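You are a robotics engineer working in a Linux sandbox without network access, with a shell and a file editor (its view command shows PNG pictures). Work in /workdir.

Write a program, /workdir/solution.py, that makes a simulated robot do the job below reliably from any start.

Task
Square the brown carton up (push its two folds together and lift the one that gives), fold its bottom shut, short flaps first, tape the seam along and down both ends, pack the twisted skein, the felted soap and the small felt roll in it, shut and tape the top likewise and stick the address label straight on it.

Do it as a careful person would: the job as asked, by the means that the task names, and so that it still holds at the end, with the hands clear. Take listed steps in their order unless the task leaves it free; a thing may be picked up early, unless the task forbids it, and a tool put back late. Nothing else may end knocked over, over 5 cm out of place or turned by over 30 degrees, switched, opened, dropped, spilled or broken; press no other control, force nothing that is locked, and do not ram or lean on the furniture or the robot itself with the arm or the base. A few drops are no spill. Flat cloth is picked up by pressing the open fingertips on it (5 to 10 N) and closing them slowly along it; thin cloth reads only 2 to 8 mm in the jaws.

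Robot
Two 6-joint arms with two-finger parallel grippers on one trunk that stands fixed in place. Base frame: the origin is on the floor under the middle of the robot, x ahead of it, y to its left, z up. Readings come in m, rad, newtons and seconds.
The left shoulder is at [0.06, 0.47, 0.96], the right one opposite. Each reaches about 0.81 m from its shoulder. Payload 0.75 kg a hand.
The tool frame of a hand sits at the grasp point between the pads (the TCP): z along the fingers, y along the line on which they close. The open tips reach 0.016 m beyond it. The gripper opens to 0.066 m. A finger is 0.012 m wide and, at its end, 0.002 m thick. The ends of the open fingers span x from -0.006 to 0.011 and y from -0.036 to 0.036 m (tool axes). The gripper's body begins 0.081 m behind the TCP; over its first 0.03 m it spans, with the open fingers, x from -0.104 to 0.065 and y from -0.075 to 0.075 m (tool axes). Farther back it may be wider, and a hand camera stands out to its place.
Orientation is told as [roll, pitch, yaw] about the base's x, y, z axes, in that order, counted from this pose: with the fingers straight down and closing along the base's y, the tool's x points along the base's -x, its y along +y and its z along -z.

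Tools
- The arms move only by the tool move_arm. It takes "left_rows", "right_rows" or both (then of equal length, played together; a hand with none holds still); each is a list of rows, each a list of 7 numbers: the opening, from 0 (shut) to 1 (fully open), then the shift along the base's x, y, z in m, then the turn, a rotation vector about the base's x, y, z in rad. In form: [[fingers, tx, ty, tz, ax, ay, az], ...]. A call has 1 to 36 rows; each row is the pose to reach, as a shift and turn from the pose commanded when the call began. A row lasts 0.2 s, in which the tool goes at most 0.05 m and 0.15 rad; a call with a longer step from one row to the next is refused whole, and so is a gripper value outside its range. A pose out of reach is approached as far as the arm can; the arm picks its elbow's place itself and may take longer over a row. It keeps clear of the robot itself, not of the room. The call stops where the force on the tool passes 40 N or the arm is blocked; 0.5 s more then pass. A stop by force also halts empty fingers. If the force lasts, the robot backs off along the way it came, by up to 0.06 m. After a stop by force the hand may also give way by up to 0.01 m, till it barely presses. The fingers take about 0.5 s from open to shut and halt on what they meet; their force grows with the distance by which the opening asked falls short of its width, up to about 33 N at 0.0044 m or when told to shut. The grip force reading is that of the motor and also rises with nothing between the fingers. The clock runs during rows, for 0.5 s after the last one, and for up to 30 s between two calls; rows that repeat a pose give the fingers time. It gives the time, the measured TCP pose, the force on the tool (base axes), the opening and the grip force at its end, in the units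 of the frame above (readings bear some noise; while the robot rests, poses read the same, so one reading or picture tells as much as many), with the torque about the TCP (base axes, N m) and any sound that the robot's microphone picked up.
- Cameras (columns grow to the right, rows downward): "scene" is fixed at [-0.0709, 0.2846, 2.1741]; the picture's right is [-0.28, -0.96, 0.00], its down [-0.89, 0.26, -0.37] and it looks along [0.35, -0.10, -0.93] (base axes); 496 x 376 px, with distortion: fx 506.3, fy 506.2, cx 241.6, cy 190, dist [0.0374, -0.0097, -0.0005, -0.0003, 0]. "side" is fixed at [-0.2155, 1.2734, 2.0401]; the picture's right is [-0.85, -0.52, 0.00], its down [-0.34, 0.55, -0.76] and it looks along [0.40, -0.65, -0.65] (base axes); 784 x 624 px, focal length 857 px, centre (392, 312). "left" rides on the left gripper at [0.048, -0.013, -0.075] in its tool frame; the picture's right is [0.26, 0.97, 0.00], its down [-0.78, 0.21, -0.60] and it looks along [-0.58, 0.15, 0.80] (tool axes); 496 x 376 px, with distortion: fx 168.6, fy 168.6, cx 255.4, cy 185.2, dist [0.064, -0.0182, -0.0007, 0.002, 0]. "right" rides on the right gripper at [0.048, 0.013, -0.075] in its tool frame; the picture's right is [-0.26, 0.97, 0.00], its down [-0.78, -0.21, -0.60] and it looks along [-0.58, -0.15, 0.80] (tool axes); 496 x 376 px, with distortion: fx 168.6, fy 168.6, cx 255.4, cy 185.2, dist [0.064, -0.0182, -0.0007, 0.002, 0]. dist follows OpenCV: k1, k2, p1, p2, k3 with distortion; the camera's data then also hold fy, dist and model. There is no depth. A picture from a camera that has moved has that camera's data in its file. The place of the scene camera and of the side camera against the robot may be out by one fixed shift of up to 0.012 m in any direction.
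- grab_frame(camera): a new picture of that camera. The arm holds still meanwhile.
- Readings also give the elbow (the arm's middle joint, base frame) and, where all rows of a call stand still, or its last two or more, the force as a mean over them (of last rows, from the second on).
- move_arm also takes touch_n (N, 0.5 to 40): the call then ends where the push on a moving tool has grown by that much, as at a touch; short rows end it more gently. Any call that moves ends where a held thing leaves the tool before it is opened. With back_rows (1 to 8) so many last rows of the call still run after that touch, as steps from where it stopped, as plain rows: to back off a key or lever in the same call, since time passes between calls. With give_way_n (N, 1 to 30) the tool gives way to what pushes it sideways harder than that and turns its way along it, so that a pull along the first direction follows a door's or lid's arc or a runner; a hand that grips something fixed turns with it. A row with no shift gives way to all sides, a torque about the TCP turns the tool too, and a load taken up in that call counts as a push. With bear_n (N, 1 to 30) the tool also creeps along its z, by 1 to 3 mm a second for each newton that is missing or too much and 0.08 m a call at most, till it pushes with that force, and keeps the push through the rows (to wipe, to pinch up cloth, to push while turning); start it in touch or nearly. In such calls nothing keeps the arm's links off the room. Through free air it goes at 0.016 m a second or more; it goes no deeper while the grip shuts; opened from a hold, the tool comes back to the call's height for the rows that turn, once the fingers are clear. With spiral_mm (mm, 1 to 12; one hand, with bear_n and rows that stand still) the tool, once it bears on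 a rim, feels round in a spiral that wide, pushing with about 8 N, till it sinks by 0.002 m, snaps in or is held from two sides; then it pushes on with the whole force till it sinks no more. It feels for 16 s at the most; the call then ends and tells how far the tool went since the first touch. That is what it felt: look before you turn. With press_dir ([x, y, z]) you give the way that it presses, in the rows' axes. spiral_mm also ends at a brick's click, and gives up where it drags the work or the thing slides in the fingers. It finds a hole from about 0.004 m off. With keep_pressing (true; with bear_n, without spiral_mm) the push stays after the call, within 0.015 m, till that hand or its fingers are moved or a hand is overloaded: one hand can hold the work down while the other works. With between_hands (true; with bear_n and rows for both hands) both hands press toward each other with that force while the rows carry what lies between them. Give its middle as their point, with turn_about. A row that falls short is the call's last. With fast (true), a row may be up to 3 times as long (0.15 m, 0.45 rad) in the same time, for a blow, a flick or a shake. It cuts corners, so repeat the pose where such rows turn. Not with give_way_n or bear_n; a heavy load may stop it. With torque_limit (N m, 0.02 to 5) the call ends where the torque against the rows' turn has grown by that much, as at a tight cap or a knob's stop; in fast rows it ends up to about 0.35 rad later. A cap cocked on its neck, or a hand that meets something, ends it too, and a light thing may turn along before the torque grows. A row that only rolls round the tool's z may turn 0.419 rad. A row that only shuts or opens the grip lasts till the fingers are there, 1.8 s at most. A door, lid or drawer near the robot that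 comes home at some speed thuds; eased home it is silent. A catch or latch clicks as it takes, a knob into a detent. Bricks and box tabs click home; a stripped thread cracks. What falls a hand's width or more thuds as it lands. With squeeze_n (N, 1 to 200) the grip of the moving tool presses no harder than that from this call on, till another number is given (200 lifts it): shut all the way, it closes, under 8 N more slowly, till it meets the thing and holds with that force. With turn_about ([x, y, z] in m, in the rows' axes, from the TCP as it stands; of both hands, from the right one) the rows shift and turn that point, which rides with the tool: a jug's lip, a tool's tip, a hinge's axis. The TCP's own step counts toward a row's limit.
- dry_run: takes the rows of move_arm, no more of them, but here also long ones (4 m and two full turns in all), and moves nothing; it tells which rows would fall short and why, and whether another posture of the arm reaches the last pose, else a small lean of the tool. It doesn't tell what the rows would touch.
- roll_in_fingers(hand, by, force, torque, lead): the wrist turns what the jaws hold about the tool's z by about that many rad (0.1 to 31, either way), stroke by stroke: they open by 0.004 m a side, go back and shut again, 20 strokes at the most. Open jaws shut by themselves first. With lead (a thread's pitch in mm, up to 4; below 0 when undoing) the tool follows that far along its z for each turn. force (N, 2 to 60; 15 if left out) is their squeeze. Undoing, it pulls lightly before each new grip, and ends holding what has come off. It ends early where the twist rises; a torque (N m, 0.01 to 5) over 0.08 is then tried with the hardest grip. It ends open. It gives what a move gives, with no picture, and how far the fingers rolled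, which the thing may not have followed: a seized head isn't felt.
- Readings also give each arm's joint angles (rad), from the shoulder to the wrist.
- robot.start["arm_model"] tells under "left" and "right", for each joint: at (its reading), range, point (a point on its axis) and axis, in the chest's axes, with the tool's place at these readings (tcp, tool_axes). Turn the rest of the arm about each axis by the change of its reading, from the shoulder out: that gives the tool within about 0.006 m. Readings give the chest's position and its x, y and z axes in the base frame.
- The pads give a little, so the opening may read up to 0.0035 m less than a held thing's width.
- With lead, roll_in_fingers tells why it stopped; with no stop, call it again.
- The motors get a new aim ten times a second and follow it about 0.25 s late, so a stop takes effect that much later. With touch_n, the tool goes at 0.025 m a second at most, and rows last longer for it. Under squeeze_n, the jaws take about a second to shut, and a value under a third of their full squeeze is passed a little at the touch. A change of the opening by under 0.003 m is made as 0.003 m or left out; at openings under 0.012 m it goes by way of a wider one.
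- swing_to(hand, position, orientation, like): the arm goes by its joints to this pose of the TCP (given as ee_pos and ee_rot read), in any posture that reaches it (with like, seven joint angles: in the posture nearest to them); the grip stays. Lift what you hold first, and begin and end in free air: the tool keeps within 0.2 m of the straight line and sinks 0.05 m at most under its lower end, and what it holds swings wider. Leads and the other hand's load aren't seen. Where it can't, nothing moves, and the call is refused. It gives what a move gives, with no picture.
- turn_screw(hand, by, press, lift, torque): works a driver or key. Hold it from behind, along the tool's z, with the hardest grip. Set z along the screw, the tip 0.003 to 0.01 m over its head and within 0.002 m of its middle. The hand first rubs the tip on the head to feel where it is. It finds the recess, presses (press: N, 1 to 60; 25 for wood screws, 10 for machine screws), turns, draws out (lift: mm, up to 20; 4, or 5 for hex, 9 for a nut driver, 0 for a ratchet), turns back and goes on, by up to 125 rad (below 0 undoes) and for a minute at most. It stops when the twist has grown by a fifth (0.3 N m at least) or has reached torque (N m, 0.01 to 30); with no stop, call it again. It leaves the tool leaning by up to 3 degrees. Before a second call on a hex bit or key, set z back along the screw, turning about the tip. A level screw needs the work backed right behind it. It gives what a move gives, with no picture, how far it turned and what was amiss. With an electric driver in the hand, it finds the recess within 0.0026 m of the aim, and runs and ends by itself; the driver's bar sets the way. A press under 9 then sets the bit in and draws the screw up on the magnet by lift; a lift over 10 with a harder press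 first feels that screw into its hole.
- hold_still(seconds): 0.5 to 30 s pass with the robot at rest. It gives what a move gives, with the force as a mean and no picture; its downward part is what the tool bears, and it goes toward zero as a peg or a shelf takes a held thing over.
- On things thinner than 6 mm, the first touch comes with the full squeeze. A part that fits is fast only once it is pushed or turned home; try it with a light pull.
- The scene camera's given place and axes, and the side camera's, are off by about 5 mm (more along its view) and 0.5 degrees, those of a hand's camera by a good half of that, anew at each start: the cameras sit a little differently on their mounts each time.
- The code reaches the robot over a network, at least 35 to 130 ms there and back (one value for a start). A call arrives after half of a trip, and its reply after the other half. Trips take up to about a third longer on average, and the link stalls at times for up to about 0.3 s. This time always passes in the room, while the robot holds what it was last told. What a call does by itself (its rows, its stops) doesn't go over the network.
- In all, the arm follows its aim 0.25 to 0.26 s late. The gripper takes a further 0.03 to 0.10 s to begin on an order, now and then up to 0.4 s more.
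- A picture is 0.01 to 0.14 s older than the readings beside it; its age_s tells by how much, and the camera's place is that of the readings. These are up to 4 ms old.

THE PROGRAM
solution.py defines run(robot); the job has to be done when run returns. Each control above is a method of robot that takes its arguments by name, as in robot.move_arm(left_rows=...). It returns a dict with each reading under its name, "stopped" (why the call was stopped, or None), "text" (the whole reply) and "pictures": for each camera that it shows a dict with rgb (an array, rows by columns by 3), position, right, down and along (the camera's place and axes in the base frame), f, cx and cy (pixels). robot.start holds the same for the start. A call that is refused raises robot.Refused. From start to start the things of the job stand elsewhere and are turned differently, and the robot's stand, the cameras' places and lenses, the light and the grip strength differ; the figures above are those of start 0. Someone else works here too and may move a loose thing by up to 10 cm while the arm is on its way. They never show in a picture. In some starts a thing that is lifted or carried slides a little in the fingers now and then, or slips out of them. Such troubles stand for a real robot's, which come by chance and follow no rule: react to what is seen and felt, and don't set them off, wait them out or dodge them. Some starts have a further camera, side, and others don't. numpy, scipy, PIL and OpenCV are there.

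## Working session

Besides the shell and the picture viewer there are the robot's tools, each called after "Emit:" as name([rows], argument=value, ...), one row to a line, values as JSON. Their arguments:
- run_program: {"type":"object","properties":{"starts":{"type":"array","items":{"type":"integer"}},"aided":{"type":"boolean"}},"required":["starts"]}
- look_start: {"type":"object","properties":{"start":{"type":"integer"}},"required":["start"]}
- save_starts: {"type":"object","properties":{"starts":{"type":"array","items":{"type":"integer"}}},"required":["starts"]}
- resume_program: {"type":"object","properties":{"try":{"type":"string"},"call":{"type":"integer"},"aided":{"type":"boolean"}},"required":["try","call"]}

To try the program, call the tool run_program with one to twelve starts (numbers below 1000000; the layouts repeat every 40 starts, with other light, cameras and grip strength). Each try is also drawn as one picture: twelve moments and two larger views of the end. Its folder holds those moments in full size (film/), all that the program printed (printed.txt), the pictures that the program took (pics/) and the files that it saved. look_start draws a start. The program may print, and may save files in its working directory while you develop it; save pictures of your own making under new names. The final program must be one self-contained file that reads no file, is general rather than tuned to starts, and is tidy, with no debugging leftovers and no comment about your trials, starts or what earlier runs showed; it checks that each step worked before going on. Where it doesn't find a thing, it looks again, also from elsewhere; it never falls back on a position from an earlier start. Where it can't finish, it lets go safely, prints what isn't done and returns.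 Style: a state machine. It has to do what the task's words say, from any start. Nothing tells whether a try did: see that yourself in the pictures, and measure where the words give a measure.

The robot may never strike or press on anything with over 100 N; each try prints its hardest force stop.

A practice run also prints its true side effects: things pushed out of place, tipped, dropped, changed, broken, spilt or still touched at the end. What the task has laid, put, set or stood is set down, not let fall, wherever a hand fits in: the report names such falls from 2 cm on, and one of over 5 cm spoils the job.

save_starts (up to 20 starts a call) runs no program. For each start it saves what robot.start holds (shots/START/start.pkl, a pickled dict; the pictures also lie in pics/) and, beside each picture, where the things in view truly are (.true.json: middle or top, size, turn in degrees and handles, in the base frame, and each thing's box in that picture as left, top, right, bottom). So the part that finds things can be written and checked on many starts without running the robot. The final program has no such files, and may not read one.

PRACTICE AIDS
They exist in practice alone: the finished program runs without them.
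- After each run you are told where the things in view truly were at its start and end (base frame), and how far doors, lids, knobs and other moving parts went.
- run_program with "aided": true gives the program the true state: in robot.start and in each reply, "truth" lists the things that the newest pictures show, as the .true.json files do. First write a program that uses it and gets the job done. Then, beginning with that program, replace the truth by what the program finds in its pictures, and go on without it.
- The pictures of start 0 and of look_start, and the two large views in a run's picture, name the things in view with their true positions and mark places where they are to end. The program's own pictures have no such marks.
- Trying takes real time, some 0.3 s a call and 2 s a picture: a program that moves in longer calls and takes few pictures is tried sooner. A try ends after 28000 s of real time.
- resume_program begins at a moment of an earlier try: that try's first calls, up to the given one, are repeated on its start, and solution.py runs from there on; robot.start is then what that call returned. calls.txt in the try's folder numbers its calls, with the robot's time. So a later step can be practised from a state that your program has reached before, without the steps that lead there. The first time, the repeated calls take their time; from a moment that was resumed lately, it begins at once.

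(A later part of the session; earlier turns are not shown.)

View /workdir/tmp/a.png

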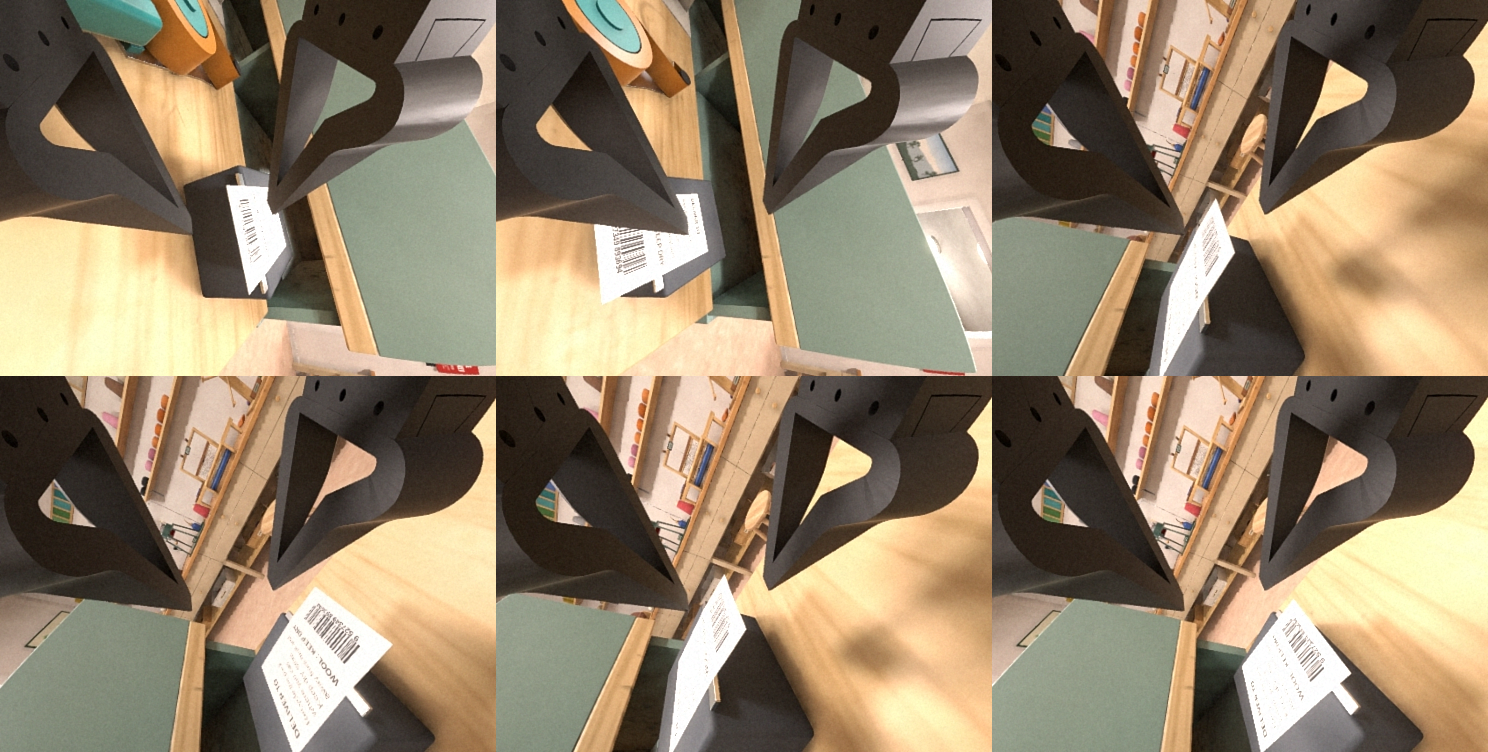

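```bash
cd /workdir; cat dev/src/a_base.py
```

```text
"""Squares, tapes, packs, shuts and labels a carton with two arms.

Lengths are in metres, forces in newtons and angles in degrees, except joint angles and rotation vectors (rad).
"""
import collections
import contextlib
import functools
import itertools
import math
import re

import cv2
import numpy as np
from scipy.optimize import least_squares
from scipy.spatial.transform import Rotation

X, Y, Z = np.eye(3)
NONE = np.zeros(3)
DOWN = np.diag([-1.0, 1.0, -1.0])
TIP, JAWS = 0.016, 0.066
TABLE = 0.74
LONG, SHORT, HIGH, FLAP, BOARD = 0.21, 0.14, 0.101, 0.07, 0.0035


class Trouble(Exception):
    """A step cannot be finished."""


class Stopped(Trouble):
    """The robot ended a motion early."""


# ---------------------------------------------------------------- geometry

def vec(*a):
    return np.array(a, float)


def norm(v):
    return math.sqrt(np.dot(v, v))


def unit(v):
    return np.asarray(v, float) / norm(v)


def units(v):
    return v / (np.linalg.norm(v, axis=-1, keepdims=True) + 1e-12)


def sin(degrees):
    return math.sin(math.radians(degrees))


def cos(degrees):
    return math.cos(math.radians(degrees))


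def ramp(x, x0, x1, y0, y1):
    return float(np.interp(x, [x0, x1], [y0, y1]))


def turn(rv):
    return cv2.Rodrigues(np.asarray(rv, float))[0]


def rot(axis, degrees):
    return turn(unit(axis) * math.radians(degrees))


def rotvec(R):
    return Rotation.from_matrix(R).as_rotvec()


def heading(degrees):
    return vec(cos(degrees), sin(degrees), 0)


def azimuth(v):
    return math.degrees(math.atan2(v[1], v[0]))


def wrap(angle, period=360.0):
    return (angle + period / 2) % period - period / 2


def level(p, z=TABLE):
    return vec(p[0], p[1], z)


def lean(toward, tilt, roll=0.0):
    """Tool axes with the fingers tilted from straight down toward a heading, then rolled."""
    return rot(Z, toward) @ rot(Y, -tilt) @ DOWN @ rot(Z, roll)


def tip_at(point, R, grip=None, push=None):
    """A way point that puts the middle between the fingertips at a point."""
    return point - TIP * R[:, 2], R, grip, push


def block(middle, yaw, size):
    """An obstacle: middle, axes and half sizes."""
    return np.asarray(middle, float), rot(Z, yaw), np.asarray(size, float) / 2


def between(low, high):
    return block(np.add(low, high) / 2, 0, np.subtract(high, low))


def depths(balls, blocks):
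    """How deep the balls (rows of x, y, z, radius) reach into each of the blocks."""
    found = []
    for middle, axes, half in blocks:
        out = np.abs((balls[:, :3] - middle) @ axes) - half
        gap = np.linalg.norm(np.maximum(out, 0), axis=1) + np.minimum(out.max(axis=1), 0) - balls[:, 3]
        found.append(max(0.0, -gap.min()))
    return np.array(found)


def overlap(balls, blocks):
    return depths(balls, blocks).max(initial=0.0)


# ---------------------------------------------------------------- arms

class Arm:
    """Kinematics, corrected readings and the running command of one arm."""

    JOINTS = [0, 1, 3, 4, 5, 6]
    FRICTION = vec(0.0018, 0.0104, 0.0068, 0.0039, 0.0031, 0.0031)
    SAG = vec(0.0, 0.0375, 0.0174, 0.006, 0.051, 0.0)
    GIVE = 1 / vec(70, 250, 230, 80, 150, 80)
    BODY = np.array([[0, y, -0.095, 0.02] for y in (-0.06, -0.03, 0, 0.03, 0.06)]
                    + [[0, 0, z, 0.042] for z in (-0.125, -0.16, -0.2)]
                    + [[0.05, 0, -0.088, 0.018], [-0.06, 0, -0.115, 0.028], [-0.095, 0, -0.112, 0.028]])

    def __init__(self, name, start):
        self.name, self.side = name, 1 if name == "left" else -1
        model, chest = start["arm_model"][name], np.array(start["chest position"])
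        self.q0 = np.array(model["at"])[self.JOINTS]
        self.range = np.array(model["range"])[self.JOINTS]
        self.points = np.array(model["point"])[self.JOINTS] + chest
        self.axes = np.array([unit(model["axis"][k]) for k in self.JOINTS])
        self.p0 = np.array(model["tcp"]) + chest
        self.R0 = Rotation.from_matrix(np.array(model["tool_axes"]).T).as_matrix()
        tcp, _, points, axes = self.fk(np.zeros(6))
        self.shoulder, self.upper = points[1], points[2] - points[1]
        self.fore, self.hand = norm(points[4] - points[2]), norm(tcp - points[4])
        self.signs = np.sign(axes.sum(axis=1))
        self.offset, self.shift = np.zeros(6), np.zeros(3)
        self.grip, self.drag, self.push, self.load = 1.0, np.zeros(6), NONE, np.zeros((0, 4))
        self.holds = None
        self.read(start)
        self.adopt()
        self.cmd = self.command(self.p, self.R, self.q)

    def read(self, reply):
        self.raw = (np.array(reply[self.name + "_ee_pos"], float),
                    Rotation.from_euler("xyz", reply[self.name + "_ee_rot"]).as_matrix() @ DOWN,
                    np.array(reply[self.name + "_joint angles"], float)[self.JOINTS])
        self.force = np.array(reply[self.name + "_force"], float)
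        self.width = reply[self.name + "_width"]
        self.correct()

    def correct(self):
        """The true pose: the joints stand off their readings by fixed amounts."""
        p, R, q = self.raw
        self.q = q + self.offset
        (p0, R0), (p1, R1) = self.fk(q)[:2], self.fk(self.q)[:2]
        self.p, self.R = p + p1 - p0 + self.shift, R1 @ R0.T @ R

    def adopt(self):
        """Take the measured pose as the aim."""
        self.aim, self.aim_q = (self.p.copy(), self.R.copy()), self.q.copy()

    @property
    def tip(self):
        return self.p + TIP * self.R[:, 2]

    @property
    def miss(self):
        return norm(self.p - self.aim[0]) + 0.05 * norm(rotvec(self.R @ self.aim[1].T))

    def fk(self, q):
        R, t, points, axes = np.eye(3), NONE, np.empty((6, 3)), np.empty((6, 3))
        for k in range(6):
            points[k], axes[k] = R @ self.points[k] + t, R @ self.axes[k]
            R = R @ turn(self.axes[k] * (q[k] - self.q0[k]))
            t = points[k] - R @ self.points[k]
        return R @ self.p0 + t, R @ self.R0, points, axes

    def pose(self, q):
        p, R = self.fk(q)[:2]
        return p + self.shift, R

    def postures(self, p, R):
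        """Both sets of joint angles that give this pose, and how far the wrist is beyond full stretch."""
        reach = p - self.shift - self.hand * R[:, 2] - self.shoulder
        upper, fore = norm(self.upper), self.fore
        beyond = norm(reach) - 0.982 * (upper + fore)
        span = norm(reach) - max(beyond, 0.0)
        bend = math.acos(max(-1.0, (span ** 2 - upper ** 2 - fore ** 2) / (2 * upper * fore)))
        slope = math.acos(reach[2] / norm(reach)) - math.atan2(fore * math.sin(bend), upper + fore * math.cos(bend))
        waist, crank = math.atan2(reach[1], reach[0]), math.atan2(self.upper[0], self.upper[2])
        M = turn(-Y * (slope + bend)) @ turn(-Z * waist) @ R
        roll, spin = math.atan2(M[1, 2], M[0, 2]), math.atan2(M[2, 1], -M[2, 0])
        pitch = math.atan2(math.hypot(M[0, 2], M[1, 2]), M[2, 2])
        both = [vec(waist, slope - crank, bend + crank, roll + k * math.pi, pitch * (1 - 2 * k), spin + k * math.pi)
                for k in (0, 1)]
        return [wrap(q * self.signs, 2 * math.pi) for q in both], beyond

    def droop(self, p, R):
        """The shoulder's angle at this pose."""
        return self.postures(p, R)[0][0][1]

    def follow(self, p, R, near):
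        """The posture nearest to a given one, whatever the joints' ranges."""
        both, beyond = self.postures(p, R)
        return near + min((wrap(q - near, 2 * math.pi) for q in both), key=norm), beyond

    def room(self, q):
        """How far each joint is from the end of its range."""
        return np.minimum(q - self.offset - self.range[:, 0], self.range[:, 1] - q + self.offset)

    def ik(self, p, R, near=None):
        """The posture for a pose, and by how much it fails to give it."""
        q, beyond = self.follow(p, R, self.aim_q if near is None else near)
        inside = np.clip(q, *(self.range.T + self.offset))
        return inside, max(beyond, 0.0) + 0.2 * norm(q - inside)

    def command(self, p, R, q):
        """The pose to ask for, so that the soft joints come to rest at p, R."""
        at, axes_now, points, axes = self.fk(q)
        lever = np.cross(axes, at - 0.1 * axes_now[:, 2] - points) @ Z
        dq = self.drag + self.SAG * lever + self.GIVE * (np.cross(axes, at - points) @ self.push) - self.offset
        there, axes_there = self.fk(q + dq)[:2]
        return p - self.shift + there - at, axes_there @ axes_now.T @ R

    def row(self, p, R, gain):
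        """Advance the aim to p, R and give the pose to ask for."""
        q, miss = self.ik(p, R)
        if miss > 0.002:
            p, R = self.pose(q)
        self.drag = np.clip(self.drag + gain * (q - self.aim_q), -self.FRICTION, self.FRICTION)
        self.aim, self.aim_q = (p, R), q
        return self.command(p, R, q)

    def halt(self, row, reset):
        """A stop leaves the command on the row's line as far along as the tool got, or resets it to hold the tool there."""
        (p0, _), (p1, R1) = row
        along = unit(p1 - p0) if norm(p1 - p0) > 1e-5 else NONE
        self.push = NONE
        self.adopt()
        self.cmd = p0 + along * np.clip(np.dot(self.raw[0] - p0, along), 0.0, norm(p1 - p0)), R1
        if reset:
            self.cmd = self.command(self.p, self.R, self.q)

    def learn(self, gain):
        """In free air, what the tool misses its aim by is put down to the command."""
        (p, R), (cp, cR) = self.aim, self.cmd
        self.cmd = cp + gain * (self.p - p), turn(gain * rotvec(self.R @ R.T)) @ cR

    def steer(self, axis, point=NONE):
        """Likewise, but only along one axis and for a point that rides with the tool; the next move makes it good."""
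        miss = 0.7 * np.dot(self.p + self.R @ point - self.aim[0] - self.aim[1] @ point, axis) * axis
        self.cmd, self.aim = ((p + miss, R) for p, R in (self.cmd, self.aim))
        self.aim_q = self.ik(*self.aim)[0]

    def balls(self, p, R, grip=None):
        """The hand as balls; with an opening also its fingers and what they hold."""
        local = self.BODY
        if grip is not None:
            fingers = [[0.002, k * (grip * JAWS / 2 + y), z, r] for k in (1, -1)
                       for y, z, r in ((0.002, 0.01, 0.007), (0.006, -0.012, 0.013), (0.012, -0.04, 0.022))]
            local = np.vstack([local, fingers, self.load])
        return np.column_stack([p + local[:, :3] @ R.T, local[:, 3]])

    def blocks(self):
        """The hand and forearm, where they are aimed, as obstacles for the other arm."""
        p, R = self.aim
        points = self.fk(self.aim_q)[2]
        spans = [((-0.02, -0.077, -0.115), (0.02, 0.077, -0.076)), ((-0.12, -0.025, -0.14), (0.066, 0.025, -0.08)),
                 ((-0.04, -0.04, -0.24), (0.04, 0.04, -0.1)),
                 ((-0.02, -0.02 - self.grip * JAWS / 2, -0.08), (0.025, 0.02 + self.grip * JAWS / 2, -0.02))]
        hand = [(p + R @ np.add(low, high) / 2, R, np.subtract(high, low) / 2) for low, high in spans]
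        return hand + [block(points[4] + (points[2] - points[4]) * k, 0, [0.07] * 3) for k in (0.2, 0.4, 0.6)]

    def strain(self, poses, q):
        """What it costs in reach, joint room and turning of the wrist to lead the tool from a posture through these poses."""
        worst, turned = 0.0, 0.0
        for p, R, *_ in poses:
            last, (q, beyond) = q, self.follow(p, R, q)
            tight = np.maximum(0.0, 0.2 - self.room(q))
            worst = max(worst, 100 * max(0.0, beyond) + 10 * max(0.0, beyond + 0.052) + 20 * np.dot(tight, tight)
                        + np.interp(abs(q[4]), [0, 0.25, 0.5], [1.7, 0.2, 0]))
            turned += abs(q[3] - last[3])
        return worst + 0.1 * turned

    def rate(self, poses):
        """The least cost of these poses, with that of getting to the posture to begin in; and that posture."""
        return min(((self.strain(poses, q) + 0.03 * norm(q - self.aim_q) + 0.2 * (q[4] * self.aim_q[4] < 0) + 0.5 * (q[4] < 0), q)
                    for q in self.postures(*poses[0][:2])[0]), key=lambda rated: rated[0])


class Hands:
    """Moves one arm or both through way points, each (position, axes, opening, push); None keeps a part."""

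    PACE = vec(16, 16, 14, 9, 10, 9)

    def __init__(self, robot):
        self.robot, self.heard = robot, ""
        self.L, self.R = Arm("left", robot.start), Arm("right", robot.start)
        self.solid = {"table": [between((0.15, -1, 0), (1, 1, TABLE))],
                      "stand": [between((-0.5, -0.7, 0), (0.195, 0.7, 0.862))],
                      "shoulders": [block(arm.shoulder - 0.04 * Z, 0, (0.16, 0.16, 0.2)) for arm in (self.L, self.R)]}

    def other(self, arm):
        return self.R if arm is self.L else self.L

    @staticmethod
    def fill(ways, now, step, swing):
        """Cut the ways into rows of equal number.

        A shoulder starts to rise gently, and stays slow while its arm is stretched, or its strain would read as a blow.
        """
        rows, speed = {arm: [] for arm in ways}, 0.0
        for i in range(max(map(len, ways.values()))):
            goal = {}
            for arm, way in ways.items():
                given = (*way[min(i, len(way) - 1)], None, None, None)
                goal[arm] = tuple(old if new is None else new for old, new in zip(now[arm], given))
            turns = {arm: rotvec(goal[arm][1] @ now[arm][1].T) for arm in ways}
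            n = max(max(norm(goal[arm][0] - now[arm][0]) / step, norm(turns[arm]) / swing,
                        norm(goal[arm][3] - now[arm][3]) / 2.5) for arm in ways)
            rise = max(1e-9, *(arm.droop(*now[arm][:2]) - arm.droop(*goal[arm][:2]) for arm in ways))
            shares, fastest = [], ramp(max(arm.postures(*now[arm][:2])[1] for arm in ways), -0.06, -0.025, 0.09, 0.022)
            while sum(shares) < 1 - 1e-6:
                speed = min(rise / max(n, 1.0), speed + 0.012, fastest)
                shares.append(speed / rise)
            for arm in ways:
                (p, R, _, push), (target, _, grip, pushed) = now[arm], goal[arm]
                rows[arm] += [(p + (target - p) * k, turn(turns[arm] * k) @ R, grip, push + (pushed - push) * k)
                              for k in np.cumsum(shares) / sum(shares)]
            now = goal
        return rows

    def go(self, ways, step=0.03, swing=0.11, free=False, gain=5.0, **options):
        """Raises Stopped where the robot ends the motion early. free: the hands end in free air."""
        ways = {arm: [way] if isinstance(way, tuple) else list(way) for arm, way in ways.items()}
        rows = self.fill(ways, {arm: (*arm.aim, arm.grip, arm.push) for arm in ways}, step, swing)
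        done, total, moving = 0, len(next(iter(rows.values()))), list(ways)
        while done < total:
            asked, lists = {}, {}
            for arm in ways:
                asked[arm], lists[arm.name + "_rows"] = [arm.cmd], []
                for p, axes, arm.grip, arm.push in rows[arm][done:done + 36]:
                    (cp, cR), (lp, lR) = arm.row(p, axes, gain), asked[arm][-1]
                    shift, rv = cp - lp, rotvec(cR @ lR.T)
                    cp = lp + shift / max(1.0, norm(shift) / 0.049)
                    cR = turn(rv / max(1.0, norm(rv) / 0.147)) @ lR
                    asked[arm].append((cp, cR))
                    row = (arm.grip, *(cp - arm.cmd[0]), *rotvec(cR @ arm.cmd[1].T))
                    lists[arm.name + "_rows"].append([float(v) for v in row])
                arm.cmd = asked[arm][-1]
            reply = self.robot.move_arm(**lists, **options)
            self.note(reply)
            short = re.search(r"\w+ hand out of reach.*", reply["text"])
            why = reply["stopped"] or short and max(arm.miss for arm in ways) > 0.012 and short.group()
            if not why:
                done += 36
                continue
            found = re.search(r"row (\d+)", why)
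            played, idle = int(found.group(1)) if found else 1, self.other(next(iter(ways)))
            if idle not in ways:
                ways[idle] = rows[idle] = [(*idle.aim, idle.grip, idle.push)] * total
                asked[idle] = [idle.cmd] * (played + 1)
            for arm in ways:
                arm.halt(asked[arm][played - 1:played + 1], "measured one" in why)
                arm.grip = rows[arm][done + played - 1][2]
            if "left the tool" not in why or any(arm.holds and arm.name + " hand" in why for arm in ways):
                raise Stopped(why)
            done += min(played, total - done - 1)
        if free:
            for arm in moving:
                arm.learn(0.5)

    def note(self, reply):
        self.L.read(reply)
        self.R.read(reply)
        self.heard += "".join(re.findall(r"heard:(.*)", reply["text"]))

    def jaws(self, arms, grip, push=None):
        """Open or shut the fingers where they stand; a hard squeeze may count as a block, and is then finished."""
        for arm in arms:
            arm.holds, arm.load = None, np.zeros((0, 4))
        for _ in range(2):
            with contextlib.suppress(Stopped):
                return self.go({arm: [(None, None, grip, push)] * 4 for arm in arms})

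    def settle(self, *arms, within=0.0015):
        """Correct hands that are in free air till they rest at their aims."""
        for _ in range(3):
            off = [arm for arm in arms if arm.miss > within]
            if not off:
                return
            for arm in off:
                arm.learn(0.9)
                arm.aim_q = arm.ik(arm.p, arm.R)[0]
            self.go({arm: arm.aim for arm in off}, gain=12.0)

    def creep(self, goals, steps):
        """Move level in short steps, and correct the height after each."""
        starts = {arm: arm.aim[0] for arm in goals}
        for k in np.arange(1, steps + 1) / steps:
            self.go({arm: (level(starts[arm] + k * (p - starts[arm]), p[2]), *more) for arm, (p, *more) in goals.items()}, step=0.004)
            for arm in goals:
                arm.steer(Z)

    def lower(self, arm, depth):
        """Go down in steps by at most this much, till the hand lags because something bears it."""
        lag = arm.p[2] - arm.aim[0][2]
        for _ in range(round(depth / 0.007)):
            self.go({arm: (arm.aim[0] - 0.007 * Z,)})
            if arm.p[2] - arm.aim[0][2] > lag + 0.005:
                return

    def obstacles(self, arm, ignore=()):
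        found = [] if "hand" in ignore else self.other(arm).blocks()
        return found + [b for name, blocks in self.solid.items() if name not in ignore for b in blocks]

    def sample(self, arm, way):
        return self.fill({arm: way}, {arm: (*way[0][:2], arm.grip, NONE)}, 0.05, 0.25)[arm]

    def rate(self, arm, way, ignore=()):
        """What a way costs in reach, joint room and overlap of the hand's body with things."""
        poses = self.sample(arm, way)
        cost, first = arm.rate(poses)
        balls = np.vstack([arm.balls(p, R) for p, R, *_ in poses])
        return cost + 80 * overlap(balls, self.obstacles(arm, ignore)), first

    def choose(self, arm, options, way_for, ignore=()):
        """Of options (dislike, arguments for way_for), the arguments of the cheapest way, its posture and its cost."""
        best = None
        for dislike, *arguments in sorted(options, key=lambda o: o[0]):
            if best and dislike >= best[2]:
                break
            cost, first = self.rate(arm, way_for(*arguments), ignore)
            if not best or dislike + cost < best[2]:
                best = arguments, first, dislike + cost
        return best

    def enter(self, arm, options, way_for, ignore=()):
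        """Travel to the first point of the cheapest way and give its arguments."""
        arguments, first, _ = self.choose(arm, options, way_for, ignore)
        self.travel({arm: way_for(*arguments)[0]}, {arm: first})
        return arguments

    def route(self, arm, goal, q, grip):
        """Postures that lead to q with least overlap: directly, over higher points or by the arm's own side."""
        blocks, widest = self.obstacles(arm), max(grip, arm.grip)

        def raised(pose, near, up, back):
            return arm.ik(pose[0] + up * Z + back * unit(level(arm.shoulder - pose[0], 0)), pose[1], near)[0]

        def steps(stops, pace):
            out = []
            for a, b in zip([arm.aim_q] + stops, stops):
                n = max(1, math.ceil(np.abs((b - a) * pace).max()))
                out += [a + (b - a) * k / n for k in range(1, n + 1)]
            return out

        def reach(postures):
            return depths(np.vstack([arm.balls(*arm.pose(s), widest) for s in postures]) + vec(0, 0, 0, 0.02), blocks)

        lifts = ((0.08, 0.0), (0.16, 0.06))
        starts = [[]] + [[raised(arm.aim, arm.aim_q, *lift)] for lift in lifts]
        ends = [[]] + [[raised(goal, q, *lift)] for lift in lifts]
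        aside = np.r_[arm.ik(vec(0.3, 0.36 * arm.side, 1.1), lean(0, 20))[0][:3], (arm.aim_q + q)[3:] / 2]
        routes = [a + middle + b + [q] for middle in ([], [aside]) for a in starts for b in ends]
        best, unavoidable = None, reach([arm.aim_q, q])
        for stops in sorted(routes, key=lambda stops: len(steps(stops, self.PACE))):
            depth = (reach(steps(stops, self.PACE)) - unavoidable).max()
            if not best or depth < best[0] - 0.002:
                best = depth, stops
            if depth < 0.002:
                break
        return steps(best[1], self.PACE)

    def flip(self, arm, q):
        """Rows cannot lead the wrist through its straight position, but a swing by the joints can. Tells whether it did."""
        p, R = arm.command(*arm.pose(q), q)
        try:
            reply = self.robot.swing_to(hand=arm.name, position=p.tolist(), like=np.insert(q - arm.offset, 2, 0.0).tolist(),
                                        orientation=Rotation.from_matrix(R @ DOWN).as_euler("xyz").tolist())
        except self.robot.Refused:
            return False
        self.note(reply)
        arm.aim, arm.aim_q, arm.cmd = arm.pose(q), q, (p, R)
        if reply["stopped"]:
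            arm.halt([arm.cmd] * 2, True)
            raise Stopped(reply["stopped"])
        return True

    def flip_aside(self, arm):
        """Bend the wrist the other way high up on the arm's own side."""
        before = np.r_[arm.ik(vec(0.4, 0.4 * arm.side, 1.2), lean(0, 50))[0][:3], 0, 0.3 * np.sign(arm.aim_q[4]), 0]
        self.travel({arm: arm.pose(before)}, {arm: before})
        if not self.flip(arm, before * vec(1, 1, 1, 1, -1, 1)):
            raise Stopped(f"the {arm.name} wrist does not swing over")

    def travel(self, goals, postures=None):
        """Go by the joints to way points in free air."""
        ways = {}
        for arm, goal in goals.items():
            p, R, grip, push = (*goal, None, None)[:4]
            q = arm.ik(p, R, (postures or {}).get(arm, arm.rate([goal])[1]))[0]
            route = [arm.aim_q] + self.route(arm, goal, q, arm.grip if grip is None else grip)
            ways[arm] = [(*arm.pose(s), grip, push) for s in route]
            if q[4] * arm.aim_q[4] < 0:
                bends = np.sign(q[4]) * np.array(route)[:, 4]
                before = max(np.flatnonzero(bends < -0.3), default=0)
                after = min(before + np.flatnonzero(bends[before:] > 0.3), default=len(route) - 1)
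                self.go({arm: ways[arm][:before + 1]}, step=0.045, swing=0.14)
                if not self.flip(arm, route[after]):
                    self.flip_aside(arm)
                    return self.travel(goals, {**(postures or {}), arm: q})
                ways[arm] = ways[arm][after:]
        self.go(ways, step=0.045, swing=0.14, free=True)
```

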